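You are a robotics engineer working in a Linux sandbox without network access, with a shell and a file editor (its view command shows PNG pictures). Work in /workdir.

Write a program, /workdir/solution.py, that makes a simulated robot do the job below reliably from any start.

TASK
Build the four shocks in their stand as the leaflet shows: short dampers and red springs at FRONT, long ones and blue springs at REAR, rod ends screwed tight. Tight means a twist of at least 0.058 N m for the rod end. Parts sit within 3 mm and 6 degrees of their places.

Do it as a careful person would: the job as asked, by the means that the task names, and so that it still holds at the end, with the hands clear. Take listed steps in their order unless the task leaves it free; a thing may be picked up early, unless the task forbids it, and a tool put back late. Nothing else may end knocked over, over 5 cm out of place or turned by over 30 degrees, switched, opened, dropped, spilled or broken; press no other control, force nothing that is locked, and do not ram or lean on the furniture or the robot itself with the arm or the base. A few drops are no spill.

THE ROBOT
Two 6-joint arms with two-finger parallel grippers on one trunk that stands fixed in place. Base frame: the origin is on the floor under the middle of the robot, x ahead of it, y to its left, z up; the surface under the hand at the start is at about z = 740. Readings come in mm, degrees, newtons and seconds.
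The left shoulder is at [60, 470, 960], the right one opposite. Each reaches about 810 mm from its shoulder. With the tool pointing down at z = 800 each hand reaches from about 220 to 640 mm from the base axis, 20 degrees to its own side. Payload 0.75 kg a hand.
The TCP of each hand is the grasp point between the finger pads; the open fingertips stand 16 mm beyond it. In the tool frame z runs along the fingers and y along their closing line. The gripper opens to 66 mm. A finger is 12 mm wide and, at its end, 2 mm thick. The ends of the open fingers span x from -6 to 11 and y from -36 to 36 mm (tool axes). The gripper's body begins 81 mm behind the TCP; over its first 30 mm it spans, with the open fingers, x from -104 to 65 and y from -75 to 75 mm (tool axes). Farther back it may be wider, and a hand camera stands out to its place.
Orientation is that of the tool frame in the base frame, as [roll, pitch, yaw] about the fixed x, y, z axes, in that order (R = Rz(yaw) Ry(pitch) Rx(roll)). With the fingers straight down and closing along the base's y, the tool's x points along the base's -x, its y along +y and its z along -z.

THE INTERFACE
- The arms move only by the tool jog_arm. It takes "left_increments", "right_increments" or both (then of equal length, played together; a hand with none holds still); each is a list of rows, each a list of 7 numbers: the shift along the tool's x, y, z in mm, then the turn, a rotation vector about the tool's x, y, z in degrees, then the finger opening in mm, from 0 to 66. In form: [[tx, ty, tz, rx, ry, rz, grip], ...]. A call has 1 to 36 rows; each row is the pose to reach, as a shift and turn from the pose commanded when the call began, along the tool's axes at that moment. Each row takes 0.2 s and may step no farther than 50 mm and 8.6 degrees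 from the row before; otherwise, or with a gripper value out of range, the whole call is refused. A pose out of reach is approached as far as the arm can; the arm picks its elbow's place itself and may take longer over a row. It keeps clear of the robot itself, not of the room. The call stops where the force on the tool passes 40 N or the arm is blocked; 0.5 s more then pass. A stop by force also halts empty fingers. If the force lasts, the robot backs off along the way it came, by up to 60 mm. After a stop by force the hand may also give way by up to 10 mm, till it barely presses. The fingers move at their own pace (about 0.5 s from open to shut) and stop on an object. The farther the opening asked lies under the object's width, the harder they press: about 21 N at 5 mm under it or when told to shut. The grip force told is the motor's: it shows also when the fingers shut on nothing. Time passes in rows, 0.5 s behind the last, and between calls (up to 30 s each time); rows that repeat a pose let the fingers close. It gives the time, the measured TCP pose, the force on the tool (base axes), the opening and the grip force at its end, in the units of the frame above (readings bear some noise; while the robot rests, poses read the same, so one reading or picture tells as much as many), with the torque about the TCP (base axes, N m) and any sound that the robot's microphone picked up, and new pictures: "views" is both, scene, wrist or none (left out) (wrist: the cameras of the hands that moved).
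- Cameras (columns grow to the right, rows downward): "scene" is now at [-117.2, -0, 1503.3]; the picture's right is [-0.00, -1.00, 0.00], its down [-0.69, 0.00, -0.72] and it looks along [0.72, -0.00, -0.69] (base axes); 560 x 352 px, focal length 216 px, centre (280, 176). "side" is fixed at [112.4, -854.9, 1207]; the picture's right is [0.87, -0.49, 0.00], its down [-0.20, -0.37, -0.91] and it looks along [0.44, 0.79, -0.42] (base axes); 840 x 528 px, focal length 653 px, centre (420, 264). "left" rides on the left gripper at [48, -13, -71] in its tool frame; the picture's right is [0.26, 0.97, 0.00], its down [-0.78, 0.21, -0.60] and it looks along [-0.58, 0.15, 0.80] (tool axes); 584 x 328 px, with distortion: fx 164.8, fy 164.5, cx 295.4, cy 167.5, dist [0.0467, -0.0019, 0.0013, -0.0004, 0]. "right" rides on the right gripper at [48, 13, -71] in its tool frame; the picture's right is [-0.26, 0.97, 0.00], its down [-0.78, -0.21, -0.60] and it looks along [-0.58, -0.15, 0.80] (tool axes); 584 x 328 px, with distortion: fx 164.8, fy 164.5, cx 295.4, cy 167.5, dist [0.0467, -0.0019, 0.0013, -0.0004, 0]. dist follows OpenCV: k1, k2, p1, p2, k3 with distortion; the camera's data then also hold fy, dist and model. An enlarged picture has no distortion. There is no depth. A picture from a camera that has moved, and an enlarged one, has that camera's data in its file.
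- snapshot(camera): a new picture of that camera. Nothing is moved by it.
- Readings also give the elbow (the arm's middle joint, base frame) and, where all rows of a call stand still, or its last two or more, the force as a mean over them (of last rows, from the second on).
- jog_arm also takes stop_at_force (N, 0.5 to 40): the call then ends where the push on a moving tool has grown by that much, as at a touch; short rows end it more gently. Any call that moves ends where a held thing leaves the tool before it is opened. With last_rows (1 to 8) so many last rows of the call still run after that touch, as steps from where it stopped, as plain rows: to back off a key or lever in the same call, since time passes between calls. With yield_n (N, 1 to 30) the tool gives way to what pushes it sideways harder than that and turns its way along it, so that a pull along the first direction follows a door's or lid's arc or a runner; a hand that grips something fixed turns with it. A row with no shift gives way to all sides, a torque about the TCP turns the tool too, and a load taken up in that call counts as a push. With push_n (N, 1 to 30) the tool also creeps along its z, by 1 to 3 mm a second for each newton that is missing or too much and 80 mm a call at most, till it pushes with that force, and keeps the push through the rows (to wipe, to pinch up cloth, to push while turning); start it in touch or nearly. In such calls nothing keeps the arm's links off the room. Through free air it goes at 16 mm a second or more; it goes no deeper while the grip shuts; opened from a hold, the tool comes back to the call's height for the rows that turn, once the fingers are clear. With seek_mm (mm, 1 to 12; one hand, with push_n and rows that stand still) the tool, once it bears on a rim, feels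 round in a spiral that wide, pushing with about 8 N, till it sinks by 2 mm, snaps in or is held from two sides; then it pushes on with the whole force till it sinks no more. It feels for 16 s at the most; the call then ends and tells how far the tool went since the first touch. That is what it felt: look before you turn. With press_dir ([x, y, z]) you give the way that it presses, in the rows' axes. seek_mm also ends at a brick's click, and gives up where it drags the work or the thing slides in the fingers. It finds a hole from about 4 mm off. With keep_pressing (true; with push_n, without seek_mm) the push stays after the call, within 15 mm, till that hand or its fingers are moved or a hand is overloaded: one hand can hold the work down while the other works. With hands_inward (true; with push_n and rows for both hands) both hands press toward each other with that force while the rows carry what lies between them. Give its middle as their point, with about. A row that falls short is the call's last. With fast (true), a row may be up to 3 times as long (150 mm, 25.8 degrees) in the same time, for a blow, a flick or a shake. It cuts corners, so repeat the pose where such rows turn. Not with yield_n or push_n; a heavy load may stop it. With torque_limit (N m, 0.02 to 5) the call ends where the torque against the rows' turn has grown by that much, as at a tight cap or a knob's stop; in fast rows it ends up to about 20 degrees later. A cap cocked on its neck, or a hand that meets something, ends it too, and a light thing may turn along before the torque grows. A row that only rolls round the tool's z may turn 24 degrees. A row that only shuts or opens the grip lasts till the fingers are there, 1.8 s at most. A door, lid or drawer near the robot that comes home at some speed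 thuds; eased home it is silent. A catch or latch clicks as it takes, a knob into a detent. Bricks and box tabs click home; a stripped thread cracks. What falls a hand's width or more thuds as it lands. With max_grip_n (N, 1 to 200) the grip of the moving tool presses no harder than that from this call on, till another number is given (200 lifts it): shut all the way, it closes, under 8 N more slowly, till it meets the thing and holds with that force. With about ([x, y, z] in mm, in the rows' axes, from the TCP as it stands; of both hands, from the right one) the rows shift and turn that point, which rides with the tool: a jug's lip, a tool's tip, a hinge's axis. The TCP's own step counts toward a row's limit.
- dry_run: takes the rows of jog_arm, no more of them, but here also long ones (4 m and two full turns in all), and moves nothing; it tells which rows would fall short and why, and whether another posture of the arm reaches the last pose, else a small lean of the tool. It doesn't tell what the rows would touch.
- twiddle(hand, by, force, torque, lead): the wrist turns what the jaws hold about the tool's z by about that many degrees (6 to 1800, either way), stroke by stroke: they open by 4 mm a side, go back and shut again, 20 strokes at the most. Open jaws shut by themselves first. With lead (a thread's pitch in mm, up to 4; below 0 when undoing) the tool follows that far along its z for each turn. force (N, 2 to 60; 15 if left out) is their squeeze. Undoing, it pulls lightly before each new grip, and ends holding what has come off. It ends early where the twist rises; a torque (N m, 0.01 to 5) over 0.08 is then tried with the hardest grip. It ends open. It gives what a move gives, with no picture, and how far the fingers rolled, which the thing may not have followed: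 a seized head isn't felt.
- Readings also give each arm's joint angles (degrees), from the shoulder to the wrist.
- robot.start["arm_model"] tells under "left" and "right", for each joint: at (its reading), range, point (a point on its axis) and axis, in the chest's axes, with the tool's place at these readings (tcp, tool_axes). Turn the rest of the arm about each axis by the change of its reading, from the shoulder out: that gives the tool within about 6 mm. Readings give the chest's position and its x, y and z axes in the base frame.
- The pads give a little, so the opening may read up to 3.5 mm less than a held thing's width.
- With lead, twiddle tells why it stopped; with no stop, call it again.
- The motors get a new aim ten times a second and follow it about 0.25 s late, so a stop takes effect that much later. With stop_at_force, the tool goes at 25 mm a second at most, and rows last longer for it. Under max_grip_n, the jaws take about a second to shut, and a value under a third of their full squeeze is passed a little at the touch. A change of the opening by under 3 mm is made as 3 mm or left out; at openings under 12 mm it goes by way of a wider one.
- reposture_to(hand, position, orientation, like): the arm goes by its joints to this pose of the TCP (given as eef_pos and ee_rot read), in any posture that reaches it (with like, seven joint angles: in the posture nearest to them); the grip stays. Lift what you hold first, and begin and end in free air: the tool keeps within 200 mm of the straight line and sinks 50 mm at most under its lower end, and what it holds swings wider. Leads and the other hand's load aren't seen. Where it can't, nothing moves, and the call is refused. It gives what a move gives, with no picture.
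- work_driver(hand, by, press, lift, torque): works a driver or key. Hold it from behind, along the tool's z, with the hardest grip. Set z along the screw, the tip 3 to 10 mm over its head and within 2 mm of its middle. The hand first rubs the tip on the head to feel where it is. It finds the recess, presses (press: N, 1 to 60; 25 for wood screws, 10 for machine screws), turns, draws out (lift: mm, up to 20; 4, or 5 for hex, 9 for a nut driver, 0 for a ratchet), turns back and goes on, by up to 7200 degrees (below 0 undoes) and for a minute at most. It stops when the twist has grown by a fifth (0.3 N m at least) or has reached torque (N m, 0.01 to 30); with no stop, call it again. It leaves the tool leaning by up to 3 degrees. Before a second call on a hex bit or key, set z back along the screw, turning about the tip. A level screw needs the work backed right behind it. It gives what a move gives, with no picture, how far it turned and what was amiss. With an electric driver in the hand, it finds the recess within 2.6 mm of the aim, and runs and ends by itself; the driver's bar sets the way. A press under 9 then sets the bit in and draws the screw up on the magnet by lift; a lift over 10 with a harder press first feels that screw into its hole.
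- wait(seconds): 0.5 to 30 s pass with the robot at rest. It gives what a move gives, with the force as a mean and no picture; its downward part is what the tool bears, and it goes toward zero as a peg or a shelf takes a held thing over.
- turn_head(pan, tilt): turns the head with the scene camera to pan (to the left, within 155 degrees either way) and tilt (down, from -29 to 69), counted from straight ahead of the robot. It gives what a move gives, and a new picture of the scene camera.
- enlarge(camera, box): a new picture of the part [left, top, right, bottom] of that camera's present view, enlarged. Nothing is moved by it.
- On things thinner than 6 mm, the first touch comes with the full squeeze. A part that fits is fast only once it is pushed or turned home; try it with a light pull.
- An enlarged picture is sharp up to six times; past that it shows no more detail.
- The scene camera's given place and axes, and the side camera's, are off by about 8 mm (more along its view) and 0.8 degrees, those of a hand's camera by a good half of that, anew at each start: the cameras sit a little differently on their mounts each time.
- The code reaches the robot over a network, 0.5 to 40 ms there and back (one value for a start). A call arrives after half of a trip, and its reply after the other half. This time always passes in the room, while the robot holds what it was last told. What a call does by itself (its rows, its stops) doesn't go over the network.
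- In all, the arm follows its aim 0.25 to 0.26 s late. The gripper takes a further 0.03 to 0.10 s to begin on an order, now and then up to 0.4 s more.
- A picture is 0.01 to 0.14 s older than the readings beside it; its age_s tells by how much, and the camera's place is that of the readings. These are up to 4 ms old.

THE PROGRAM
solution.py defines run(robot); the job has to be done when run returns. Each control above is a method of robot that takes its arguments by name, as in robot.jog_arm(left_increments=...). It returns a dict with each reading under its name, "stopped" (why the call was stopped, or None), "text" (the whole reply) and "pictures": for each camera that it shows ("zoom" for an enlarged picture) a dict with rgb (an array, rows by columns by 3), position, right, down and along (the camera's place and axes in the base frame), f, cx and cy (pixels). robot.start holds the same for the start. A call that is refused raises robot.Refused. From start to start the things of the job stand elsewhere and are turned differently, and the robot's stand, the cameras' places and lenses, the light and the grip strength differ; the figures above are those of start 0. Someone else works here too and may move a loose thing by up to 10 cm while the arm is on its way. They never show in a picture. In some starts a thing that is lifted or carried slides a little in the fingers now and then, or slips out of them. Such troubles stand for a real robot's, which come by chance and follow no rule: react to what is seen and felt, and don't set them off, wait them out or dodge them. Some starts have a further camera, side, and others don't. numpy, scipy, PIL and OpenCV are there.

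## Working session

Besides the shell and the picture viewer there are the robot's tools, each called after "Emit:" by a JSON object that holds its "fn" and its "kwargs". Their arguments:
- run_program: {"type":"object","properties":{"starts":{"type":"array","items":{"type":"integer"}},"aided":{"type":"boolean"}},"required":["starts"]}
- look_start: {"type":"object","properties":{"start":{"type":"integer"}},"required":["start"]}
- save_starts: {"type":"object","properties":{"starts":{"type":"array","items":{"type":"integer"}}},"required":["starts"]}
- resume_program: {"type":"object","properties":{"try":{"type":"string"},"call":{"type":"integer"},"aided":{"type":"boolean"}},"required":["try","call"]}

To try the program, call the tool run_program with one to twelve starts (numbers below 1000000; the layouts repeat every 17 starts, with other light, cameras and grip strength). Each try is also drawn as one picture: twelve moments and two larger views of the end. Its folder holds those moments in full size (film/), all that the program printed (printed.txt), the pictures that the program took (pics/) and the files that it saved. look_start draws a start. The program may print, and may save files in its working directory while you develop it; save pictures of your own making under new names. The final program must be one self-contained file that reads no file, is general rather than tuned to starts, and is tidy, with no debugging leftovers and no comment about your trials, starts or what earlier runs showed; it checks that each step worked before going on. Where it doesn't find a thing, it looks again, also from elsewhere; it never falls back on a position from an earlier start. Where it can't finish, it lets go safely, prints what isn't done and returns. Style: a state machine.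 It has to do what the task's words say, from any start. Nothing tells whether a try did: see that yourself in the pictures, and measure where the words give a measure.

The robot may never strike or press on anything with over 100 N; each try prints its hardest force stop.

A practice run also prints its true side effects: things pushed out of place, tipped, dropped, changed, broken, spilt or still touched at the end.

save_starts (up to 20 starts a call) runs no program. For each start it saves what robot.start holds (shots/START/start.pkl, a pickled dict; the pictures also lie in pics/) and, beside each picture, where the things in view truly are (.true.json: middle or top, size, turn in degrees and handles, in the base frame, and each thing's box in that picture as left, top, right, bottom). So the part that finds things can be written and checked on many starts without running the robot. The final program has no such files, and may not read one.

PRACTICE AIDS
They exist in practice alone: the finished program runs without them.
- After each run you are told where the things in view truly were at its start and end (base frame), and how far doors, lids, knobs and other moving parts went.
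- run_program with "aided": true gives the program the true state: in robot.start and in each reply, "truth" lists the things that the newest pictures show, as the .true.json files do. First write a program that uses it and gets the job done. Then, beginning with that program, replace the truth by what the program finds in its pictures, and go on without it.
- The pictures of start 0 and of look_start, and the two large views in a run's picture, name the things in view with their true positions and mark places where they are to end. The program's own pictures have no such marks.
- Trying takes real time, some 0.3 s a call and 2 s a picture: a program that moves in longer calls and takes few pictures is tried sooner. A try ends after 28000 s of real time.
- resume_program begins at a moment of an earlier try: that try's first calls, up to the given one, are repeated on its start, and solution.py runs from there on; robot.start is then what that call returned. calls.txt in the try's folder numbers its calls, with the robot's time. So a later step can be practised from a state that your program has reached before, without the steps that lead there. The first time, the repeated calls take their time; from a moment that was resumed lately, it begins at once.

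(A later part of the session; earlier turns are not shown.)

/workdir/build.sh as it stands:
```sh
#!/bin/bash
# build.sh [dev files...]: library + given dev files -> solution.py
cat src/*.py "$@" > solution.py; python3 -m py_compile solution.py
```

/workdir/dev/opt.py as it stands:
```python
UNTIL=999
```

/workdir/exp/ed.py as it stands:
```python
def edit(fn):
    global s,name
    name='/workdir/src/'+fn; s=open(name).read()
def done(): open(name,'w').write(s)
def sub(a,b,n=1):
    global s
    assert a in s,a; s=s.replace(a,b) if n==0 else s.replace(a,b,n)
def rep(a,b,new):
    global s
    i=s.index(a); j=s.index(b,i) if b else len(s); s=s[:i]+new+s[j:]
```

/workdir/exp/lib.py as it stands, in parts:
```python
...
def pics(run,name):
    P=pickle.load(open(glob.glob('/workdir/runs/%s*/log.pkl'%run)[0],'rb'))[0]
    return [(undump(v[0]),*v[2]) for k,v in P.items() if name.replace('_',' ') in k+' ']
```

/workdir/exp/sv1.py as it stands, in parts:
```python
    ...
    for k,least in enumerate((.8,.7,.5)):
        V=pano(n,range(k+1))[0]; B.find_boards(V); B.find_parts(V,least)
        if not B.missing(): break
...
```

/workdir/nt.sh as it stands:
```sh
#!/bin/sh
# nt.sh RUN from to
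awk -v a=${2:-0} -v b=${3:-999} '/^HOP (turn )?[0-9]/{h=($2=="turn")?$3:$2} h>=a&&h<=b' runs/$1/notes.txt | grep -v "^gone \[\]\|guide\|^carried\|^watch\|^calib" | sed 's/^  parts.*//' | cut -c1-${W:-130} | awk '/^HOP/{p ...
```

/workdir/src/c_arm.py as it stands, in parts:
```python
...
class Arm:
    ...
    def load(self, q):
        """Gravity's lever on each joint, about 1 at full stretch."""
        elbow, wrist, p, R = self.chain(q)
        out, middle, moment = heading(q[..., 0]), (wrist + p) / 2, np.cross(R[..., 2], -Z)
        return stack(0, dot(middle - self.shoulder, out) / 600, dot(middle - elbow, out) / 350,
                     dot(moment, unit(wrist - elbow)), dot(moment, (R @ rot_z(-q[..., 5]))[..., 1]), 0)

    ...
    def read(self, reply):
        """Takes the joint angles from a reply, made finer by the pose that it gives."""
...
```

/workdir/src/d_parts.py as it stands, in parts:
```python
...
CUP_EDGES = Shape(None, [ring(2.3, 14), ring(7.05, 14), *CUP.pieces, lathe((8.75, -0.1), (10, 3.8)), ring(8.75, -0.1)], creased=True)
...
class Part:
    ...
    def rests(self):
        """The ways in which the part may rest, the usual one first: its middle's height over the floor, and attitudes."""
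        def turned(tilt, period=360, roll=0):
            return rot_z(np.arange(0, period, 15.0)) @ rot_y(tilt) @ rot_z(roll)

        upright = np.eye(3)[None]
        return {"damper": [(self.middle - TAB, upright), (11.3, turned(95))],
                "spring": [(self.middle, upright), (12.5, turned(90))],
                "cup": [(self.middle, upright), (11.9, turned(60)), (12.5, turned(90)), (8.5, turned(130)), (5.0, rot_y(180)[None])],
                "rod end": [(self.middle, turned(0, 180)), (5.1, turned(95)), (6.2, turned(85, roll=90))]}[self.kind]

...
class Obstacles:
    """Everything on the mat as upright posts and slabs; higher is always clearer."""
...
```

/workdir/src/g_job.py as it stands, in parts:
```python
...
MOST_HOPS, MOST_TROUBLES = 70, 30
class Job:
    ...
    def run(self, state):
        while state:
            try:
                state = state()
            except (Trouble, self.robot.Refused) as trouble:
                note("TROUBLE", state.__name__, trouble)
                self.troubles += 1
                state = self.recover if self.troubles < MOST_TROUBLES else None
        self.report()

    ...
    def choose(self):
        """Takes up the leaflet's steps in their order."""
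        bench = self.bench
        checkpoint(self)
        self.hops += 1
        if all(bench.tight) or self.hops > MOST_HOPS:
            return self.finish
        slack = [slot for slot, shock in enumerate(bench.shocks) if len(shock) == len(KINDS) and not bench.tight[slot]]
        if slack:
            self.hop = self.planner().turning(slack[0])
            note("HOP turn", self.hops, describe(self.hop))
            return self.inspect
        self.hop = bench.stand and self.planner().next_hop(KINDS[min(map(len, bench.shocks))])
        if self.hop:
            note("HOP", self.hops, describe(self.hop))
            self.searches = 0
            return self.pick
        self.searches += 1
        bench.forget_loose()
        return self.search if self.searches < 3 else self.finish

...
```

```bash
cd /workdir && sed -i 's/(11.9, turned(60))/(12.6, turned(45))/' src/d_parts.py && sed -i 's/B.find_boards(V); B.find_parts/B.find_boards(V); B.find_mounted(V); B.find_parts/' exp/sv1.py && (python3 exp/sv1.py 0 1 2 3 4 & python3 exp/sv1.py 5 6 7 8; wait) 2>&1 | cut -c1-300; ./build.sh dev/hooks.py dev/opt.py
```

```text
5 1 5.5 s [] [] []
6 2 6.3 s [] [] []
7 1 5.4 s [] [] []
8 1 4.8 s ['yaw [ 542. -167.   26.] -12'] [] []
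0 1 5.9 s [] [] []
1 0 4.3 s [] [] []
2 2 7.1 s [] [] []
3 2 6.3 s [] [] []
4 2 6.9 s [] [] []
```

```bash
cd /workdir && python3 - <<'E'
exec(open('/workdir/exp/ed.py').read())
edit('g_job.py')
sub("state = self.recover if self.troubles < MOST_TROUBLES else None","state = self.recover if self.troubles < MOST_TROUBLES + 5 else None")
sub("if all(bench.tight) or self.hops > MOST_HOPS:","if all(bench.tight) or self.hops > MOST_HOPS or self.troubles > MOST_TROUBLES:")
sub("70, 30","70, 10")
done()
E
./build.sh dev/hooks.py dev/opt.py
```

```text
(no output)
```

Emit:
{"fn": "run_program", "kwargs": {"starts": [0,1,2,4,5]}}

```text
start 0: the program ran to its end; ended at 3446 s after 2784 calls; force stops 1, the hardest at 40 N; side effects: none; picture: runs/036_start0/film.png
truly, at the start (base frame, mm): short damper middle [596.0, 191.0, 801.0], turned -100.0 degrees; red spring middle [484.0, 225.0, 769.0], turned -122.0 degrees; spring cup middle [481.0, -481.0, 747.0], turned -16.0 degrees; short damper middle [597.0, 287.0, 801.0], turned -93.0 degrees; red spring middle [359.0, 242.0, 769.0], turned -51.0 degrees; spring cup middle [553.0, -74.0, 747.0], turned 103.0 degrees; long damper middle [596.0, 239.0, 809.0], turned -86.0 degrees; blue spring middle [400.0, 164.0, 777.0], turned 67.0 degrees; spring cup middle [305.0, -265.0, 747.0], turned -77.0 degrees; long damper middle [595.0, 143.0, 809.0], turned -79.0 degrees; blue spring middle [509.0, 155.0, 777.0], turned 105.0 degrees; spring cup middle [447.0, -57.0, 747.0], turned -5.0 degrees; rod end middle [545.0, -289.0, 766.0], turned -97.0 degrees; rod end middle [549.0, -331.0, 766.0], turned -87.0 degrees; rod end middle [553.0, -372.0, 766.0], turned -77.0 degrees; rod end middle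 [579.0, -476.0, 745.0], turned -148.0 degrees
truly, at the end (base frame, mm): short damper middle [505.0, 34.0, 805.0], turned -90.0 degrees; red spring middle [505.0, 33.0, 814.0], turned 75.0 degrees; spring cup middle [505.0, -22.0, 846.0], turned 106.0 degrees; short damper middle [505.0, -22.0, 805.0], turned -90.0 degrees; red spring middle [504.0, -22.0, 814.0], turned 136.0 degrees; spring cup middle [505.0, -134.0, 862.0], turned 152.0 degrees; long damper middle [505.0, -78.0, 813.0], turned -90.0 degrees; blue spring middle [505.0, -77.0, 822.0], turned -66.0 degrees; spring cup middle [505.0, -79.0, 862.0], turned 84.0 degrees; long damper middle [505.0, -134.0, 813.0], turned -92.0 degrees; blue spring middle [505.0, -133.0, 822.0], turned 64.0 degrees; spring cup middle [505.0, 34.0, 846.0], turned -15.0 degrees; rod end middle [505.0, -134.0, 881.0], turned -173.0 degrees; rod end middle [505.0, -78.0, 881.0], turned -139.0 degrees; rod end middle [505.0, 34.0, 865.0], turned -65.0 degrees; rod end middle [505.0, -22.0, 865.0], turned 41.0 degrees
hops 27 calls 2784 1714 s cpu 121 ['place the cup does not go home', 'place the cup does not go home', 'place the rod end does not show between the fingers', 'place the rod end has slid too far in the fingers'] []

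start 1: the program ran to its end; ended at 3179 s after 2571 calls; force stops 0; side effects: none; picture: runs/036_start1/film.png
truly, at the start (base frame, mm): short damper middle [596.0, 293.0, 801.0], turned -102.0 degrees; red spring middle [441.0, 344.0, 769.0], turned -120.0 degrees; spring cup middle [392.0, -359.0, 747.0], turned -53.0 degrees; short damper middle [600.0, 389.0, 801.0], turned -95.0 degrees; red spring middle [374.0, 322.0, 769.0], turned -57.0 degrees; spring cup middle [597.0, -228.0, 747.0], turned -47.0 degrees; long damper middle [598.0, 341.0, 809.0], turned -88.0 degrees; blue spring middle [344.0, 189.0, 777.0], turned 20.0 degrees; spring cup middle [602.0, 122.0, 747.0], turned -13.0 degrees; long damper middle [594.0, 245.0, 809.0], turned -81.0 degrees; blue spring middle [425.0, 287.0, 777.0], turned -10.0 degrees; spring cup middle [417.0, -38.0, 747.0], turned 115.0 degrees; rod end middle [522.0, -143.0, 766.0], turned -97.0 degrees; rod end middle [526.0, -185.0, 766.0], turned -87.0 degrees; rod end middle [512.0, -223.0, 759.0], turned -139.0 degrees; rod end middle [516.0, -313.0, 745.0], turned 177.0 degrees
truly, at the end (base frame, mm): short damper middle [505.0, 134.0, 805.0], turned -93.0 degrees; red spring middle [505.0, 135.0, 814.0], turned -123.0 degrees; spring cup middle [505.0, 22.0, 862.0], turned 170.0 degrees; short damper middle [505.0, 78.0, 805.0], turned -94.0 degrees; red spring middle [505.0, 77.0, 814.0], turned 56.0 degrees; spring cup middle [504.0, -34.0, 862.0], turned -7.0 degrees; long damper middle [505.0, 22.0, 813.0], turned -92.0 degrees; blue spring middle [504.0, 22.0, 822.0], turned 24.0 degrees; spring cup middle [505.0, 78.0, 846.0], turned 27.0 degrees; long damper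 middle [505.0, -34.0, 813.0], turned -91.0 degrees; blue spring middle [504.0, -34.0, 822.0], turned 84.0 degrees; spring cup middle [505.0, 134.0, 846.0], turned 86.0 degrees; rod end middle [505.0, 22.0, 881.0], turned -114.0 degrees; rod end middle [505.0, -34.0, 881.0], turned -174.0 degrees; rod end middle [505.0, 134.0, 865.0], turned -87.0 degrees; rod end middle [505.0, 78.0, 865.0], turned -51.0 degrees
hops 27 calls 2571 1665 s cpu 127 ['place the cup does not go home', 'place the cup does not go home', 'pick the rod end is not where it was', 'screw the rod end is not between the fingers'] []

start 2: the program ran to its end; ended at 2615 s after 3195 calls; force stops 0; side effects: none; picture: runs/036_start2/film.png
truly, at the start (base frame, mm): short damper middle [579.0, 208.0, 801.0], turned -92.0 degrees; red spring middle [384.0, 177.0, 769.0], turned -61.0 degrees; spring cup middle [573.0, 73.0, 747.0], turned 161.0 degrees; short damper middle [567.0, 303.0, 801.0], turned -85.0 degrees; red spring middle [529.0, 420.0, 769.0], turned 0.0 degrees; spring cup middle [566.0, -348.0, 747.0], turned 82.0 degrees; long damper middle [573.0, 255.0, 809.0], turned -78.0 degrees; blue spring middle [450.0, 200.0, 777.0], turned 44.0 degrees; spring cup middle [317.0, -309.0, 747.0], turned 107.0 degrees; long damper middle [585.0, 160.0, 809.0], turned -71.0 degrees; blue spring middle [351.0, 360.0, 777.0], turned 151.0 degrees; spring cup middle [449.0, -130.0, 747.0], turned -70.0 degrees; rod end middle [632.0, -136.0, 759.0], turned -139.0 degrees; rod end middle [627.0, -195.0, 766.0], turned -96.0 degrees; rod end middle [624.0, -237.0, 766.0], turned -86.0 degrees; rod end middle [619.0, -311.0, 747.0], turned 170.0 degrees
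truly, at the end (base frame, mm): short damper middle [505.0, 134.0, 805.0], turned -90.0 degrees; red spring middle [505.0, 78.0, 814.0], turned -73.0 degrees; spring cup middle [505.0, 78.0, 846.0], turned 127.0 degrees; short damper middle [505.0, 78.0, 805.0], turned -90.0 degrees; red spring middle [505.0, 134.0, 814.0], turned -58.0 degrees; spring cup middle [505.0, -34.0, 862.0], turned 128.0 degrees; long damper middle [505.0, -34.0, 813.0], turned -89.0 degrees; blue spring middle [505.0, 22.0, 822.0], turned 15.0 degrees; spring cup middle [317.0, -309.0, 747.0], turned 107.0 degrees; long damper middle [505.0, 22.0, 813.0], turned -90.0 degrees; blue spring middle [505.0, -34.0, 822.0], turned 1.0 degrees; spring cup middle [354.0, -72.0, 747.0], turned -160.0 degrees; rod end middle [356.0, -139.0, 745.0], turned 49.0 degrees; rod end middle [627.0, -195.0, 766.0], turned -96.0 degrees; rod end middle [624.0, -237.0, 766.0], turned -86.0 degrees; rod end middle [619.0, -311.0, 747.0], turned 170.0 degrees
Not done: shock 1 from the front lacks its cup, rod end.
Not done: shock 2 from the front lacks its rod end.
Not done: shock 3 from the front lacks its cup, rod end.
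Not done: shock 4 from the front lacks its rod end.
hops 24 calls 3195 1490 s cpu 142 ['pick the cup is not where it was', 'place the cup does not go home', 'place the cup does not go home', 'place the cup does not go home', 'pick something is in the way of the cup', 'place the cup does not go home'] []

start 4: the program ran to its end; ended at 3122 s after 2474 calls; force stops 0; side effects: none; picture: runs/036_start4/film.png
truly, at the start (base frame, mm): short damper middle [558.0, 305.0, 801.0], turned -107.0 degrees; red spring middle [455.0, 241.0, 769.0], turned -96.0 degrees; spring cup middle [752.0, -324.0, 747.0], turned -158.0 degrees; short damper middle [571.0, 400.0, 801.0], turned -100.0 degrees; red spring middle [446.0, 366.0, 769.0], turned -53.0 degrees; spring cup middle [408.0, -44.0, 747.0], turned 144.0 degrees; long damper middle [564.0, 353.0, 809.0], turned -93.0 degrees; blue spring middle [376.0, 173.0, 777.0], turned 156.0 degrees; spring cup middle [561.0, 25.0, 747.0], turned -175.0 degrees; long damper middle [551.0, 258.0, 809.0], turned -86.0 degrees; blue spring middle [437.0, 304.0, 777.0], turned 113.0 degrees; spring cup middle [582.0, -346.0, 747.0], turned -107.0 degrees; rod end middle [577.0, -62.0, 745.0], turned 161.0 degrees; rod end middle [576.0, -85.0, 745.0], turned -108.0 degrees; rod end middle [509.0, -242.0, 766.0], turned -52.0 degrees; rod end middle [530.0, -278.0, 766.0], turned -42.0 degrees
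truly, at the end (base frame, mm): short damper middle [505.0, 78.0, 805.0], turned -90.0 degrees; red spring middle [505.0, 133.0, 814.0], turned -91.0 degrees; spring cup middle [505.0, 135.0, 846.0], turned -150.0 degrees; short damper middle [505.0, 134.0, 805.0], turned -90.0 degrees; red spring middle [505.0, 78.0, 814.0], turned -67.0 degrees; spring cup middle [505.0, -34.0, 862.0], turned -73.0 degrees; long damper middle [505.0, 22.0, 813.0], turned -94.0 degrees; blue spring middle [505.0, 22.0, 822.0], turned 117.0 degrees; spring cup middle [505.0, 78.0, 846.0], turned 173.0 degrees; long damper middle [505.0, -34.0, 813.0], turned -94.0 degrees; blue spring middle [505.0, -33.0, 822.0], turned -97.0 degrees; spring cup middle [505.0, 22.0, 862.0], turned -37.0 degrees; rod end middle [505.0, 134.0, 865.0], turned -80.0 degrees; rod end middle [505.0, 78.0, 865.0], turned -43.0 degrees; rod end middle [505.0, 22.0, 881.0], turned -79.0 degrees; rod end middle [505.0, -34.0, 881.0], turned 153.0 degrees
hops 27 calls 2474 1595 s cpu 121 ['place the cup does not go home'] []

start 5: the program ran to its end; ended at 2779 s after 2030 calls; force stops 0; side effects: none; picture: runs/036_start5/film.png
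truly, at the start (base frame, mm): short damper middle [585.0, 357.0, 801.0], turned -91.0 degrees; red spring middle [439.0, 236.0, 769.0], turned 78.0 degrees; spring cup middle [498.0, -60.0, 747.0], turned 93.0 degrees; short damper middle [572.0, 452.0, 801.0], turned -84.0 degrees; red spring middle [377.0, 372.0, 769.0], turned -39.0 degrees; spring cup middle [476.0, -146.0, 747.0], turned 128.0 degrees; long damper middle [578.0, 405.0, 809.0], turned -77.0 degrees; blue spring middle [391.0, 185.0, 777.0], turned 170.0 degrees; spring cup middle [326.0, 25.0, 747.0], turned 74.0 degrees; long damper middle [591.0, 310.0, 809.0], turned -70.0 degrees; blue spring middle [471.0, 393.0, 777.0], turned 84.0 degrees; spring cup middle [409.0, 54.0, 747.0], turned 172.0 degrees; rod end middle [586.0, -134.0, 766.0], turned -98.0 degrees; rod end middle [589.0, -176.0, 766.0], turned -88.0 degrees; rod end middle [592.0, -218.0, 766.0], turned -78.0 degrees; rod end middle [595.0, -260.0, 766.0], turned -68.0 degrees
truly, at the end (base frame, mm): short damper middle [505.0, 184.0, 805.0], turned -94.0 degrees; red spring middle [505.0, 184.0, 814.0], turned 3.0 degrees; spring cup middle [505.0, 184.0, 846.0], turned 4.0 degrees; short damper middle [505.0, 128.0, 805.0], turned -93.0 degrees; red spring middle [505.0, 127.0, 814.0], turned -34.0 degrees; spring cup middle [505.0, 72.0, 862.0], turned -49.0 degrees; long damper middle [505.0, 16.0, 813.0], turned -91.0 degrees; blue spring middle [506.0, 72.0, 822.0], turned 137.0 degrees; spring cup middle [505.0, 128.0, 846.0], turned -5.0 degrees; long damper middle [505.0, 72.0, 813.0], turned -91.0 degrees; blue spring middle [505.0, 15.0, 822.0], turned 74.0 degrees; spring cup middle [505.0, 16.0, 862.0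], turned 163.0 degrees; rod end middle [505.0, 16.0, 881.0], turned -114.0 degrees; rod end middle [505.0, 184.0, 865.0], turned -76.0 degrees; rod end middle [505.0, 128.0, 865.0], turned -26.0 degrees; rod end middle [505.0, 72.0, 881.0], turned -80.0 degrees
hops 21 calls 2030 1417 s cpu 73 [] []
```

```bash
cd /workdir && mkdir -p keep && cp -r src keep/src036 && for s in 0 1 2 4 5; do echo "== $s"; awk '/^HOP/{c=($3~/^c/&&$0~/#/); if(c) printf "\n%s %s %s: ",$2,$4,$5} c&&/^depth/{printf "%s ",$2; if(!f) printf "%s ",$3} c&&/^check/{printf "[%s %s]",$4,$5} END{print ""}' runs/036_start$s/notes.txt | cut -c1-250 | head -9; done
```

```text
== 0

12 R 60/25>38/25#3: 17.6 23:(1.2,-0.3,1.8)(2.3,-0.6,-17.6) 20.1 25:(0.2,-0.2,1.7)(3.0,-0.0,-20.1) [(0.2,-0.2,-0.5) (0.2,-0.4,-0.0)]
13 L -46/30>-45/30#0: 17.7 21:(-0.3,-0.3,2.3)(1.6,-0.5,-17.7) 17.8 22:(0.0,-0.4,0.7)(2.8,-1.1,-17.8) 17.8 23:(-0.2,-0.4,2.3)(2.6,-0.6,-17.8) 18.4 22:(0.3,-0.4,1.7)(1.9,-0.4,-18.4) 18.9 24:(0.1,-0.7,2.3)(3.8,-1.7,-18.9) [(0.6,-0.8,-0.0) (-0.1,-0.6,-0.
14 R -119/30>38/30#2: 16.4 22:(-0.1,-0.2,-0.1)(1.7,-0.6,-16.4) 16.3 21:(0.3,-0.3,1.3)(2.1,-0.5,-16.3) 16.3 23:(-0.5,-0.5,0.7)(4.4,-1.1,-16.3) 16.3 21:(0.1,-0.2,2.5)(3.2,-0.1,-16.3) 16.4 22:(-0.2,0.5,1.7)(2.1,-0.3,-16.4) 
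15 L -45/30>-45/30#1: 15.5 35:(0.2,-0.2,1.4)(1.3,-0.2,-15.5) 15.6 22:(0.5,-0.5,2.0)(3.0,0.4,-15.6) 19.5 24:(0.1,-0.7,1.7)(3.1,-0.9,-19.5) [(0.6,-1.1,-0.2) (-0.2,-0.4,-0.0)]
16 R -104/30>38/30#2: 18.0 24:(0.5,-0.5,2.4)(3.4,-0.4,-18.0) 16.2 22:(1.0,-0.5,2.4)(2.6,-1.0,-16.2) 16.1 22:(-0.7,0.0,0.9)(0.9,-0.3,-16.1) 18.2 27:(0.9,-0.3,1.7)(3.7,-0.7,-18.2) 18.1 25:(0.3,-0.5,2.3)(3.2,-1.6,-18.1) 
17 R 14/25>38/25#2: 16.9 38:(0.7,-0.2,2.1)(3.5,-0.1,-16.9) 16.8 23:(0.2,-0.2,1.7)(2.5,-0.8,-16.8) 18.7 26:(0.4,-0.2,1.8)(4.3,-0.1,-18.7) [(0.2,0.4,-0.3) (0.1,-0.4,-0.0)]
== 1

10 L -58/25>-37/25#0: 17.6 24:(-0.1,-0.5,2.2)(4.6,-0.2,-17.6) 4.4 18:(-4.4,1.8,2.1)(-1.5,2.4,-4.4) -17.8 9:(3.3,-0.2,17.8) -17.9 8:(2.9,-0.3,17.9) 20.4 25:(-0.2,0.1,2.4)(2.8,0.2,-20.4) [(-0.0,-1.1,-0.1) (-0.2,-0.7,-0.0)]
11 R 22/25>45/25#3: 19.6 24:(0.5,-0.4,2.2)(2.9,0.9,-19.6) [(0.4,-0.3,-0.4) (0.1,-0.4,0.0)]
12 R 173/30>53/30#2: 17.0 21:(0.1,0.0,1.2)(1.4,0.0,-17.0) 17.8 22:(-0.1,0.1,2.3)(4.1,-0.1,-17.8) 16.7 21:(0.6,-0.7,2.1)(3.0,0.1,-16.7) 16.4 23:(0.6,-0.1,1.2)(3.4,0.2,-16.4) 16.7 21:(-0.3,-0.4,1.4)(2.2,0.2,-16.7) 
13 L -61/25>-45/25#1: 18.5 38:(0.7,-0.4,1.8)(3.4,0.5,-18.5) 18.3 22:(-0.3,0.0,1.8)(1.2,0.3,-18.3) 18.1 23:(-0.2,0.6,0.6)(3.3,0.5,-18.1) 18.2 23:(-0.6,-0.2,2.0)(3.1,0.4,-18.2) 18.2 24:(0.3,-0.2,2.0)(2.7,0.6,-18.2) 
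14 R 83/30>53/30#2: 18.2 41:(0.9,-0.4,2.2)(3.9,-0.3,-18.2) 19.4 25:(-0.0,-0.3,1.6)(3.6,-0.4,-19.4) [(-0.0,0.4,-0.2) (0.1,-0.2,-0.0)]
15 L -38/20>-45/20#1: 19.2 25:(-0.0,0.2,0.8)(3.9,2.0,-19.2) [(-0.1,-0.5,-0.1) (-0.0,-0.7,0.0)]
== 2

11 L -68/30>-37/30#1: 15.5 22:(0.7,-0.6,2.2)(2.9,-0.8,-15.5) 15.4 21:(0.1,-0.2,0.9)(2.8,-0.6,-15.4) 15.9 22:(0.8,-0.3,2.4)(1.8,-1.1,-15.9) 15.6 22:(0.1,-0.1,1.9)(1.8,-0.8,-15.6) 18.6 23:(-0.3,0.1,1.9)(4.4,-0.6,-18.6) [(0.0,-0.5,-0.0) (-0.1,-0.5,-0.0)
12 R 16/20>53/20#3: 
13 R 10/25>53/25#3: 16.9 24:(-0.5,-0.9,1.1)(3.9,-0.4,-16.9) 17.0 23:(0.1,-0.8,2.3)(2.7,-0.5,-17.0) 16.7 23:(-0.4,-0.3,0.3)(1.9,-1.3,-16.7) 16.6 23:(-0.1,-0.9,1.8)(2.5,-1.5,-16.6) 19.6 24:(0.6,-0.3,2.3)(1.8,-0.8,-19.6) [(-0.2,0.2,-0.4) (0.3,-0.4,-0.0)
14 R 78/30>53/30#2: 17.2 24:(0.1,0.3,2.3)(3.2,-0.1,-17.2) 15.6 22:(-0.8,-0.2,1.9)(2.3,-0.9,-15.6) 17.4 24:(-0.3,-0.4,0.9)(4.8,-0.9,-17.4) 16.7 21:(0.2,-0.5,1.4)(1.4,-1.3,-16.7) 17.2 22:(-0.9,-0.2,1.9)(2.5,-0.8,-17.2) 
15 L -63/25>-37/25#0: 16.3 35:(-0.1,-0.0,2.2)(1.8,0.2,-16.3) 16.1 21:(0.2,-0.5,2.4)(1.7,0.1,-16.1) 15.8 22:(0.0,0.9,1.9)(2.6,0.5,-15.8) 15.6 21:(-0.1,1.9,2.4)(2.8,0.7,-15.6) 15.3 21:(-1.2,2.0,0.4)(3.3,1.1,-15.3) 
16 R 66/30>53/30#2: 16.2 35:(-1.4,2.6,1.7)(3.6,-0.6,-16.2) 16.1 21:(-0.5,-0.3,1.7)(1.6,-0.9,-16.1) 17.4 25:(-0.4,-0.4,-0.4)(5.4,-0.7,-17.4) 16.7 19:(-0.7,-0.8,2.4)(2.7,0.5,-16.7) 18.0 20:(0.1,-0.5,-0.2)(2.1,-0.8,-18.0) 
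17 L -62/25>-37/25#0: 
18 L -114/30>-45/30#2: 17.7 35:(-0.0,0.0,1.0)(2.3,1.4,-17.7) 18.5 24:(-0.1,0.9,2.3)(5.1,-0.8,-18.5) 18.1 22:(-0.1,0.5,2.3)(2.7,0.1,-18.1) 17.9 22:(0.4,0.9,1.5)(4.0,0.2,-17.9) 17.6 22:(0.2,1.4,2.0)(3.8,1.0,-17.6) 
== 4

13 L -68/30>-45/30#2: 
14 L -60/25>-38/25#0: 17.7 23:(0.7,0.0,2.0)(2.7,0.6,-17.7) 17.1 22:(0.6,0.0,2.0)(2.5,-0.5,-17.1) 17.3 23:(1.2,-0.5,2.2)(2.5,0.7,-17.3) 18.3 24:(-0.9,0.2,2.3)(3.4,0.8,-18.3) 17.4 24:(0.6,1.1,1.3)(4.2,0.8,-17.4) 
15 R 61/25>45/25#3: 19.2 38:(-0.6,1.0,1.5)(2.3,0.7,-19.2) [(0.3,-0.1,-0.5) (0.3,-0.3,0.0)]
16 R -24/30>45/30#2: -0.07 11:(-1.5,-0.3,1.9)(1.4,-0.1,0.1) 19.3 26:(-0.5,-0.5,1.2)(3.3,-0.3,-19.3) [(0.8,0.3,-0.3) (0.3,-0.5,-0.0)]
17 L -105/30>-38/30#1: 19.1 24:(-0.9,-0.2,0.8)(3.6,1.6,-19.1) [(0.0,-0.5,-0.2) (-0.0,-0.4,0.0)]
19 L -105/30>-38/30#0: 17.2 22:(0.3,0.8,2.5)(2.3,-0.1,-17.2) 16.9 22:(-0.4,1.8,0.8)(3.2,1.4,-16.9) 18.8 23:(0.3,3.3,1.6)(3.8,2.1,-18.8) [(0.4,-0.8,-0.1) (-0.0,-0.3,0.0)]
== 5

9 R 53/30>45/30#3: 16.0 22:(0.3,0.2,1.4)(3.1,0.1,-16.0) 16.2 22:(0.1,-0.7,1.6)(2.5,-0.1,-16.2) 16.0 22:(0.4,0.6,0.9)(3.2,0.5,-16.0) 16.3 23:(-1.0,-0.5,1.8)(2.8,0.1,-16.3) 19.8 29:(-1.1,-0.2,2.0)(7.4,0.0,-19.8) [(0.5,0.3,-0.5) (0.2,-0.7,-0.0)]
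10 L -99/25>-37/25#1: 18.0 22:(0.2,0.4,1.2)(1.5,1.1,-18.0) 18.2 27:(0.4,0.0,2.2)(6.9,0.7,-18.2) 16.5 22:(-0.3,-0.2,1.8)(2.8,0.4,-16.5) 18.6 25:(-0.1,0.1,1.9)(3.6,0.8,-18.6) [(0.5,-0.7,-0.1) (-0.0,-0.5,0.0)]
11 R -52/40>53/40#2: 15.7 23:(-1.3,0.3,-0.5)(1.8,0.8,-15.7) 15.6 23:(0.2,-0.3,2.1)(3.0,0.6,-15.6) 16.0 22:(-0.3,0.6,2.5)(1.2,1.0,-16.0) 15.9 23:(-0.1,0.4,2.3)(1.3,0.9,-15.9) 19.5 28:(0.7,0.5,2.4)(4.4,0.9,-19.5) [(0.5,0.2,-0.1) (0.0,-0.4,0.0)]
13 L -52/25>-30/25#0: 18.4 23:(0.5,-0.5,2.5)(2.7,-0.0,-18.4) 19.4 25:(-0.5,-0.3,1.7)(4.7,1.3,-19.4) [(0.2,-0.6,-0.4) (-0.1,-0.5,0.0)]
```

```bash
cd /workdir && grep -h -A1 "^screwed" runs/036_start5/notes.txt | sed -n '1,2p;10,11p' | cut -c1-1200; for s in 0 1 4 5; do grep -A2 "^screwed" runs/036_start$s/notes.txt | awk -F' [|] ' '/^screwed/{printf "%s: ",$0} /^   /{printf "%s | %s | %s\n",$(NF-2),$(NF-1),$NF}' | sed 's/ STOP[^|]*/ S/g'; done; grep -h "^seated" runs/036_start[0145]/notes.txt | cut -c8- | tr '\n' ';'
```

```text
screwed 25 2 
   87>0 e1.5 g7.5/7.3 t0.03 | 86>0 e1.3 g12.5/12.5 t0.02 | 86>0 e1.8 g9.1/7.3 t0.04 | 86>0 e1.3 g12.5/12.5 t-0.01 | 86>0 e1.8 g7.5/7.3 t0.04 | 86>0 e1.4 g12.7/12.5 t-0.01 | 86>0 e1.5 g9.1/8.8 t0.03 | 86>0 e0.6 g12.5/12.5 t-0.01 | 86>0 e1.2 g7.3/7.3 t0.01 | 86>0 e1.6 g12.5/12.5 t0.03 | 86>-0 e1.6 g7.5/7.3 t0.01 | 86>0 e1.6 g12.5/12.5 t0.05 | 86>0 e2.0 g7.8/7.5 t-0.02 | 86>0 e1.8 g12.2/12.5 t0.04 | 86>0 e1.2 g7.0/6.8 t-0.03 | 86>0 e1.1 g12.5/12.5 t0.02 | 86>0 e1.8 g7.5/7.5 t-0.02 | 86>-0 e1.5 g12.5/12.5 t-0.03 | 86>-0 e1.6 g7.8/7.5 t-0.01 | 86>0 e1.2 g12.7/12.5 t-0.03 | 86>-0 e1.7 g9.1/8.3 t0.03 | 86>0 e0.7 g12.5/12.5 t-0.05 | 86>0 e1.0 g7.3/7.0 t0.01 | 86>0 e1.7 g12.7/12.5 t-0.13 | 86>66 e0.8 g8.1/7.8 t-0.06 STOP stopped in r | 64>61 e1.6 g7.3/7.0 t-0.01 STOP stopped in r
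screwed 29 2 
   4>-82 e0.8 g6.8/6.8 t0.04 | 4>-82 e1.0 g12.5/12.5 t-0.05 | 4>-82 e1.1 g6.8/6.8 t0.02 | 4>-82 e0.7 g12.5/12.5 t-0.00 | 4>-82 e1.1 g7.0/7.0 t0.01 | 4>-82 e1.1 g12.5/12.5 t-0.01 | 4>-82 e1.0 g6.8/6.8 t-0.00 | 4>-82 e0.4 g12.5/12.5 t-0.02 | 4>-82 e0.5 g7.0/6.8 t-0.10 | 4>-82 e0.9 g12.5/12.5 t-0.03 | 4>-82 e1.5 g6.8/6.8 t-0.04 | 4>-82 e0.7 g12.5/12.5 t-0.06 | 4>-82 e1.2 g6.8/6.8 t-0.09 | 4>-82 e0.9 g12.5/12.5 t-0.14 | 4>-82 e0.4 g6.8/6.8 t0.02 | 4>-82 e0.7 g12.5/12.5 t-0.07 | 4>-82 e0.3 g6.8/6.8 t0.01 | 4>-82 e1.3 g12.5/12.5 t-0.01 | 4>-82 e0.9 g6.8/6.8 t-0.10 | 4>-82 e1.0 g12.5/12.5 t-0.00 | 4>-82 e0.4 g6.8/6.8 t-0.00 | 4>-82 e1.0 g12.5/12.5 t0.01 | 4>-82 e1.0 g6.8/6.8 t0.03 | 4>-82 e0.8 g12.5/12.5 t-0.19 | 4>-11 e1.2 g7.0/7.0 t-0.11 STOP stopped in r | -13>-81 e0.9 g7.5/7.3 t-0.23 | 5>-13 e1.4 g13.8/13.8 t-0.18 STOP stopped in r | -15>-81 e0.8 g13.8/7.0 t-0.26 | 5>-4 e1.2 g13.5/14.0 t-0.12 STOP stopped in r | -6>-20 e0.3 g13.8/13.8 t-0.21 STOP stopped in r
screwed 26 2 : 80>-6 e1.3 g7.8/10.9 t-0.26 | 80>14 e0.4 g14.0/7.8 t-0.17 S| 43>16 e0.8 g8.6/7.5 t-0.15 S
screwed 1 2 :    43>30 e1.1 g7.8/7.8 t-0.19 S| 43>29 e0.9 g7.5/7.8 t-0.11 S|    43>30 e1.1 g7.8/7.8 t-0.19 S| 43>29 e0.9 g7.5/7.8 t-0.11 S
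screwed 28 2 : 80>-6 e0.5 g14.3/8.3 t-0.26 | 80>-2 e1.3 g14.0/7.8 t-0.17 S| 83>-2 e1.6 g14.0/7.8 t-0.11 S
screwed 28 2 : -3>-90 e0.4 g14.0/7.5 t-0.20 | -4>-79 e1.4 g14.6/8.3 t-0.19 S| 0>-38 e3.1 g14.3/0.0 t-0.02 S
screwed 26 2 : 86>1 e1.6 g8.8/10.4 t-0.28 | 87>26 e0.9 g13.8/8.3 t-0.14 S| 50>29 e1.0 g8.3/8.1 t-0.15 S
screwed 26 2 : 87>2 e0.8 g7.0/7.0 t-0.42 | 88>80 e0.6 g13.6/13.6 t-0.07 S| 78>70 e1.2 g14.1/13.8 t-0.06 S
screwed 25 2 : 87>1 e0.9 g12.8/12.6 t-0.16 | 87>67 e0.4 g7.0/7.0 t-0.15 S| 65>61 e0.7 g8.2/7.7 t-0.04 S
screwed 26 2 : -4>-89 e1.2 g10.2/10.1 t-0.28 | -3>-52 e1.4 g13.6/7.0 t-0.16 S| -40>-53 e2.1 g7.0/7.0 t-0.09 S
screwed 2 2 : 0>-89 e1.4 g7.0/7.0 t-0.32 | -3>-14 e0.6 g13.8/13.8 t-0.15 S| -16>-22 e0.5 g14.1/13.9 t-0.06 S
screwed 26 2 : 86>1 e0.3 g6.8/6.8 t-0.17 | 87>73 e1.8 g13.0/13.0 t-0.10 S| 71>52 e0.9 g13.3/13.3 t-0.12 S
screwed 24 2 : 86>1 e1.4 g7.0/6.8 t-0.05 | 87>48 e1.5 g12.7/12.5 t-0.00 S| 50>8 e1.2 g12.5/12.5 t-0.07 S
screwed 26 2 : -4>-89 e1.4 g6.8/7.0 t-0.31 | -3>-12 e1.5 g14.0/13.8 t-0.09 S| -14>-79 e2.8 g14.3/7.0 t-0.17 S
screwed 26 2 : 5>-81 e1.5 g7.0/7.0 t-0.37 | 5>-8 e1.0 g13.8/13.8 t-0.18 S| -10>-18 e1.3 g13.8/13.8 t-0.19 S
screwed 25 2 : 86>0 e1.7 g12.7/12.5 t-0.13 | 86>66 e0.8 g8.1/7.8 t-0.06 S| 64>61 e1.6 g7.3/7.0 t-0.01 S
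screwed 26 2 : -3>-89 e1.3 g7.0/7.0 t-0.29 | -3>-14 e0.5 g13.8/13.8 t-0.14 S| -16>-23 e1.0 g13.8/13.8 t-0.05 S
screwed 25 2 : 4>-81 e0.9 g12.5/12.5 t-0.23 | 5>-12 e0.8 g7.0/7.0 t-0.12 S| -14>-30 e1.7 g7.0/7.0 t-0.14 S
screwed 29 2 : -15>-81 e0.8 g13.8/7.0 t-0.26 | 5>-4 e1.2 g13.5/14.0 t-0.12 S| -6>-20 e0.3 g13.8/13.8 t-0.21 S
0.05 0.03 (0.9,-4.7,0.2) 0.07;0.98 0.86 (0.3,0.1,-0.4) 0.45;0.98 0.86 (0.3,-0.0,-0.3) 0.73;0.97 0.99 (0.3,0.1,-0.4) 0.63;0.94 0.87 (-0.1,-0.4,-0.0) 0.44;0.99 0.84 (0.3,0.1,-0.1) 0.66;0.94 0.93 (0.0,-0.0,-0.4) 0.36;0.97 0.84 (-0.3,0.3,0.3) 1.1;0.96 0.86 (-0.2,-0.3,-0.2) 1.1;0.95 1.0 (-0.2,0.1,-0.2) 0.83;1.00 0.96 (-0.2,-0.4,-0.1) 0.81;0.99 0.91 (0.1,-0.0,-0.5) 0.36;0.97 0.94 (-0.2,0.3,0.2) 0.52;0.99 0.94 (0.1,-0.5,-0.2) 0.96;1.0 0.91 (0.2,-0.1,-0.1) 0.54;0.98 0.85 (-0.1,0.4,0.1) 0.72;0.99 0.91 (-0.0,-0.5,-0.3) 1.2;0.99 0.94 (-0.1,-0.7,-0.1) 1.5;0.98 1.0 (-0.0,-0.3,-0.3) 0.51;
```

```bash
cd /workdir && for s in 0 1 4 5; do grep -A1 "^screwed" runs/036_start$s/notes.txt | awk -F' [|] ' '/^   /{o=""; for(i=(NF>6?NF-6:1);i<=NF;i++) o=o $i "|"; print o}' | sed 's/ STOP[^|]*/ S/g; s/ e[0-9.]* g/ /g; s/ t/ /g; s/0\.\([0-9][0-9]\)/.\1/g'; done; head -c 600 runs/036_start0/calls.txt; grep -ci "crack" runs/036_start*/calls.txt; grep -n -i "force" runs/036_start0/calls.txt | head -3 | cut -c1-300
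```

```text
79>-7 8.3/7.8 -.02|79>-7 12.7/12.7 .00|79>-7 7.0/7.0 -.01|79>-6 13.0/13.0 -.17|80>-6 7.8/10.9 -.26|80>14 14.0/7.8 -.17 S|43>16 8.6/7.5 -.15 S|
   43>30 7.8/7.8 -.19 S|43>29 7.5/7.8 -.11 S|
79>-7 7.3/7.3 -.01|79>-7 13.0/13.0 -.16|79>-6 8.1/9.1 -.30|80>-6 14.3/8.6 -.29|80>-6 14.3/8.3 -.26|80>-2 14.0/7.8 -.17 S|83>-2 14.0/7.8 -.11 S|
-4>-90 7.8/7.5 -.09|-4>-89 12.7/13.0 -.12|-3>-89 7.3/8.8 -.24|-3>-89 14.3/8.1 -.26|-3>-90 14.0/7.5 -.20|-4>-79 14.6/8.3 -.19 S|0>-38 14.3/0.0 -.02 S|
86>-0 8.6/7.8 .01|86>0 12.7/12.7 -.02|86>0 8.3/7.8 -.05|86>0 13.0/13.0 -.17|86>1 8.8/10.4 -.28|87>26 13.8/8.3 -.14 S|50>29 8.3/8.1 -.15 S|
86>0 7.4/7.4 .03|86>0 12.5/12.5 -.06|86>0 6.7/6.7 -.05|86>1 12.8/12.6 -.23|87>2 7.0/7.0 -.42|88>80 13.6/13.6 -.07 S|78>70 14.1/13.8 -.06 S|
86>0 12.6/12.6 -.05|86>1 7.0/7.0 -.01|87>0 12.6/12.6 -.03|86>1 6.9/6.7 -.06|87>1 12.8/12.6 -.16|87>67 7.0/7.0 -.15 S|65>61 8.2/7.7 -.04 S|
-4>-90 6.9/6.7 .02|-4>-90 12.6/12.6 -.06|-4>-90 6.9/6.7 -.03|-4>-90 12.6/12.6 -.11|-4>-89 10.2/10.1 -.28|-3>-52 13.6/7.0 -.16 S|-40>-53 7.0/7.0 -.09 S|
-4>-90 6.9/6.7 .03|-4>-89 12.8/12.6 -.07|-3>-89 7.0/6.9 -.04|-3>-89 12.6/12.6 -.25|0>-89 7.0/7.0 -.32|-3>-14 13.8/13.8 -.15 S|-16>-22 14.1/13.9 -.06 S|
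86>0 7.0/6.8 .01|86>0 12.7/12.5 .00|86>0 6.8/6.8 -.02|86>0 12.7/12.5 -.02|86>1 6.8/6.8 -.17|87>73 13.0/13.0 -.10 S|71>52 13.3/13.3 -.12 S|
87>1 7.0/7.0 .01|87>1 12.5/12.5 -.11|87>1 7.0/7.0 -.00|87>0 12.7/12.7 .01|86>1 7.0/6.8 -.05|87>48 12.7/12.5 -.00 S|50>8 12.5/12.5 -.07 S|
-4>-91 7.0/6.8 -.00|-5>-90 12.5/12.5 -.06|-4>-90 7.0/6.8 -.09|-4>-90 12.7/12.7 -.15|-4>-89 6.8/7.0 -.31|-3>-12 14.0/13.8 -.09 S|-14>-79 14.3/7.0 -.17 S|
4>-82 7.0/6.8 .03|4>-82 12.7/12.5 -.02|4>-82 6.8/6.8 .01|4>-81 12.5/12.5 -.23|5>-81 7.0/7.0 -.37|5>-8 13.8/13.8 -.18 S|-10>-18 13.8/13.8 -.19 S|
86>0 12.7/12.5 -.03|86>-0 9.1/8.3 .03|86>0 12.5/12.5 -.05|86>0 7.3/7.0 .01|86>0 12.7/12.5 -.13|86>66 8.1/7.8 -.06 S|64>61 7.3/7.0 -.01 S|
-4>-89 6.8/6.8 -.04|-3>-90 12.5/12.5 -.03|-4>-89 6.8/6.8 -.11|-3>-89 12.7/12.5 -.18|-3>-89 7.0/7.0 -.29|-3>-14 13.8/13.8 -.14 S|-16>-23 13.8/13.8 -.05 S|
4>-82 12.5/12.5 .01|4>-82 6.8/6.8 .01|4>-82 12.5/12.5 -.00|4>-82 7.0/6.8 -.01|4>-81 12.5/12.5 -.23|5>-12 7.0/7.0 -.12 S|-14>-30 7.0/7.0 -.14 S|
4>-82 12.5/12.5 -.19|4>-11 7.0/7.0 -.11 S|-13>-81 7.5/7.3 -.23|5>-13 13.8/13.8 -.18 S|-15>-81 13.8/7.0 -.26|5>-4 13.5/14.0 -.12 S|-6>-20 13.8/13.8 -.21 S|
1 1.5 s reposture_to
2 3.0 s reposture_to
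3 5.1 s jog_arm
4 5.1 s snapshot
5 9.3 s jog_arm
6 9.4 s snapshot
7 14.8 s jog_arm
8 16.5 s jog_arm
9 16.5 s snapshot
10 20.4 s jog_arm
11 20.5 s snapshot
12 23.9 s jog_arm
13 23.9 s snapshot
14 27.9 s jog_arm
15 27.9 s snapshot
16 34.2 s jog_arm
17 34.2 s snapshot
18 38.4 s jog_arm
19 38.5 s snapshot
20 42.3 s jog_arm
21 42.3 s snapshot
22 45.8 s jog_arm
23 45.8 s snapshot
24 51.5 s jog_arm
25 53.6 s jog_arm
26 53.7 s snapshot
27 57.9 s jog_arm
28 57.9 s snapshot
29 63.3 s jog_arm
30 65.0 s jog_arm
31 65.1 s snapshot
32 69.0 s jog_arm
33 69.0 s snapshruns/036_start0/calls.txt:0
runs/036_start1/calls.txt:0
runs/036_start2/calls.txt:0
runs/036_start4/calls.txt:0
runs/036_start5/calls.txt:0
```

```bash
cd /workdir && W=100 ./nt.sh 036_start0 18 27 | sed 's/; *[-0-9]*>[-0-9]* e[^;]*;/;/g'
```

```text
HOP 18 e(549,-330) R 10/20>83/20#2 c2 @1679; sight 1.00 0.99 (0.1,0,-0.3) (0,0.0,-7.0); grip 2.0 12.7; gauge 0.91 0.90 (-1.7,-0.6,0.6) (2.0,4.7,2.2); depth 1.6 16:(-0.2,-0.3,1.5)(3.8,0.5,-1.6); first (-0.5,-2.7,-0.2) 12.7; screwed 26 2 ; seated 0.05 0.03 (0.9,-4.7,0.2) 0.07; search 6 [('rod end', 1)]; 
HOP 19 e(553,-372) R 16/20>83/20#2 c2 @1951; sight 0.99 1.0 (-1.6,-0.7,-0.4) (0,0.0,-2.6); grip 1.4 12.7; gauge 0.92 1.0 (2.6,-0.7,0.6) (-1.5,-7.7,1.9); gauge 0.90 0.94 (-0.5,0,-0.3) (0.4,-1.1,-4.1); depth 3.2 9:(1.2,-0.5,1.7)(-0.1,-0.3,-3.2); gauge 0.98 0.94 (1.4,-0.5,0) (-4.7,1.9,6.3); depth 4.1 15:(-0.8,-0.2,1.9)(1.3,-0.2,-4.1); gauge 0.98 0.74 (-0.6,1.1,0.2) (12.1,-3.0,-3.2); gauge 0.82 0.54 (-1.8,-0.2,-1.3) (-16.6,2.3,2.1); depth -6.6 18:(2.5,2.4,6.6); gauge 0.33 0.18 (-1.1,3.4,-3.9) (7.0,-0.2,-4.0); TROUBLE place the rod end does not show between the fingers; 
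HOP away e(505,-75) RP 84/29>15/30(361,-66) c7 @2049; laid 1.8; search 2 []; 
HOP turn 20 e(505,-77) R -180/30>83/30#2 c1 @2097; seated 0.98 0.86 (0.3,0.1,-0.4) 0.45; screwed 1 2 ; seated 0.98 0.86 (0.3,0,-0.3) 0.73; 
HOP 22 e(545,-288) R -1/20>83/20#3 c2 @2130; sight 0.99 0.99 (-2.9,-0.5,-0.2) (0,0.0,-6.8); grip 0.81 12.7; gauge 0.95 0.92 (0.4,-0.2,0.6) (1.4,-1.5,-2.0); depth 1.7 27:(-0.3,-0.9,1.7)(1.5,0.9,-1.7); first (0.1,0.1,-0.5) 12.7; screwed 28 2 ; seated 0.97 0.99 (0.3,0.1,-0.4) 0.63; 
HOP 23 e(353,-69) R 15/25>90/25#1 c5 @2301; sight 0.99 1.0 (0.2,0,-0.4) (0,0.0,1.3); grip 0.55 12.7; gauge 1.0 0.99 (2.3,0.6,0.5) (-1.2,-8.6,9.6); gauge 0.92 0.92 (0.5,-0.7,-0.1) (0.1,0.3,-3.7); TROUBLE place the rod end has slid too far in the fingers; 
HOP away e(493,-33) RP 89/22>90/25(355,-68) c6 @2324; laid 0.05; search 2 []; 
HOP 24 e(359,-67) L -92/30>0/30#0 c2 @2378; sight 0.97 1.0 (-0.2,0.3,-0.5) (0,0,2.4); grip 1.5 12.7; gauge 0.85 0.94 (0.5,-0.3,0.3) (-0.2,-0.5,-1.8); depth 1.6 30:(0,-1.2,1.6)(2.2,0.5,-1.6); first (-1.2,-0.4,-0.7) 12.7; screwed 28 2 ; seated 0.94 0.87 (-0.1,-0.4,0) 0.44; 
HOP 25 e_(575,-470) R 122/-40>15/55(355,70) c32 @2570; sight 0.89 0.98 (0,0.3,-0.5) (0,0,-0.7); grip 0.29 12.7; gauge 0.98 1.0 (-1.2,-1.7,-1.0) (-3.1,-0.2,1.0); depth -0.93 12:(-0.7,-1.6,1.2)(0.3,-1.7,0.9); check 1.0 1.0 (2.5,-3.6,-0.5) (-2.5,-0.5,-1.7); 
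HOP 26 e(357,66) R 15/25>90/25#1 c5 @2611; sight 1.00 1.0 (0,0.0,-0.1) (0,0,-0.3); grip 0.62 12.7; gauge 0.99 0.96 (-0.5,0.8,0.3) (1.1,-1.3,-1.5); depth 1.9 15:(-0.6,0.4,0.7)(3.0,1.6,-1.9); first (0.6,-1.0,-0.5) 12.7; screwed 26 2 ; seated 0.99 0.84 (0.3,0.1,-0.1) 0.66; 
```

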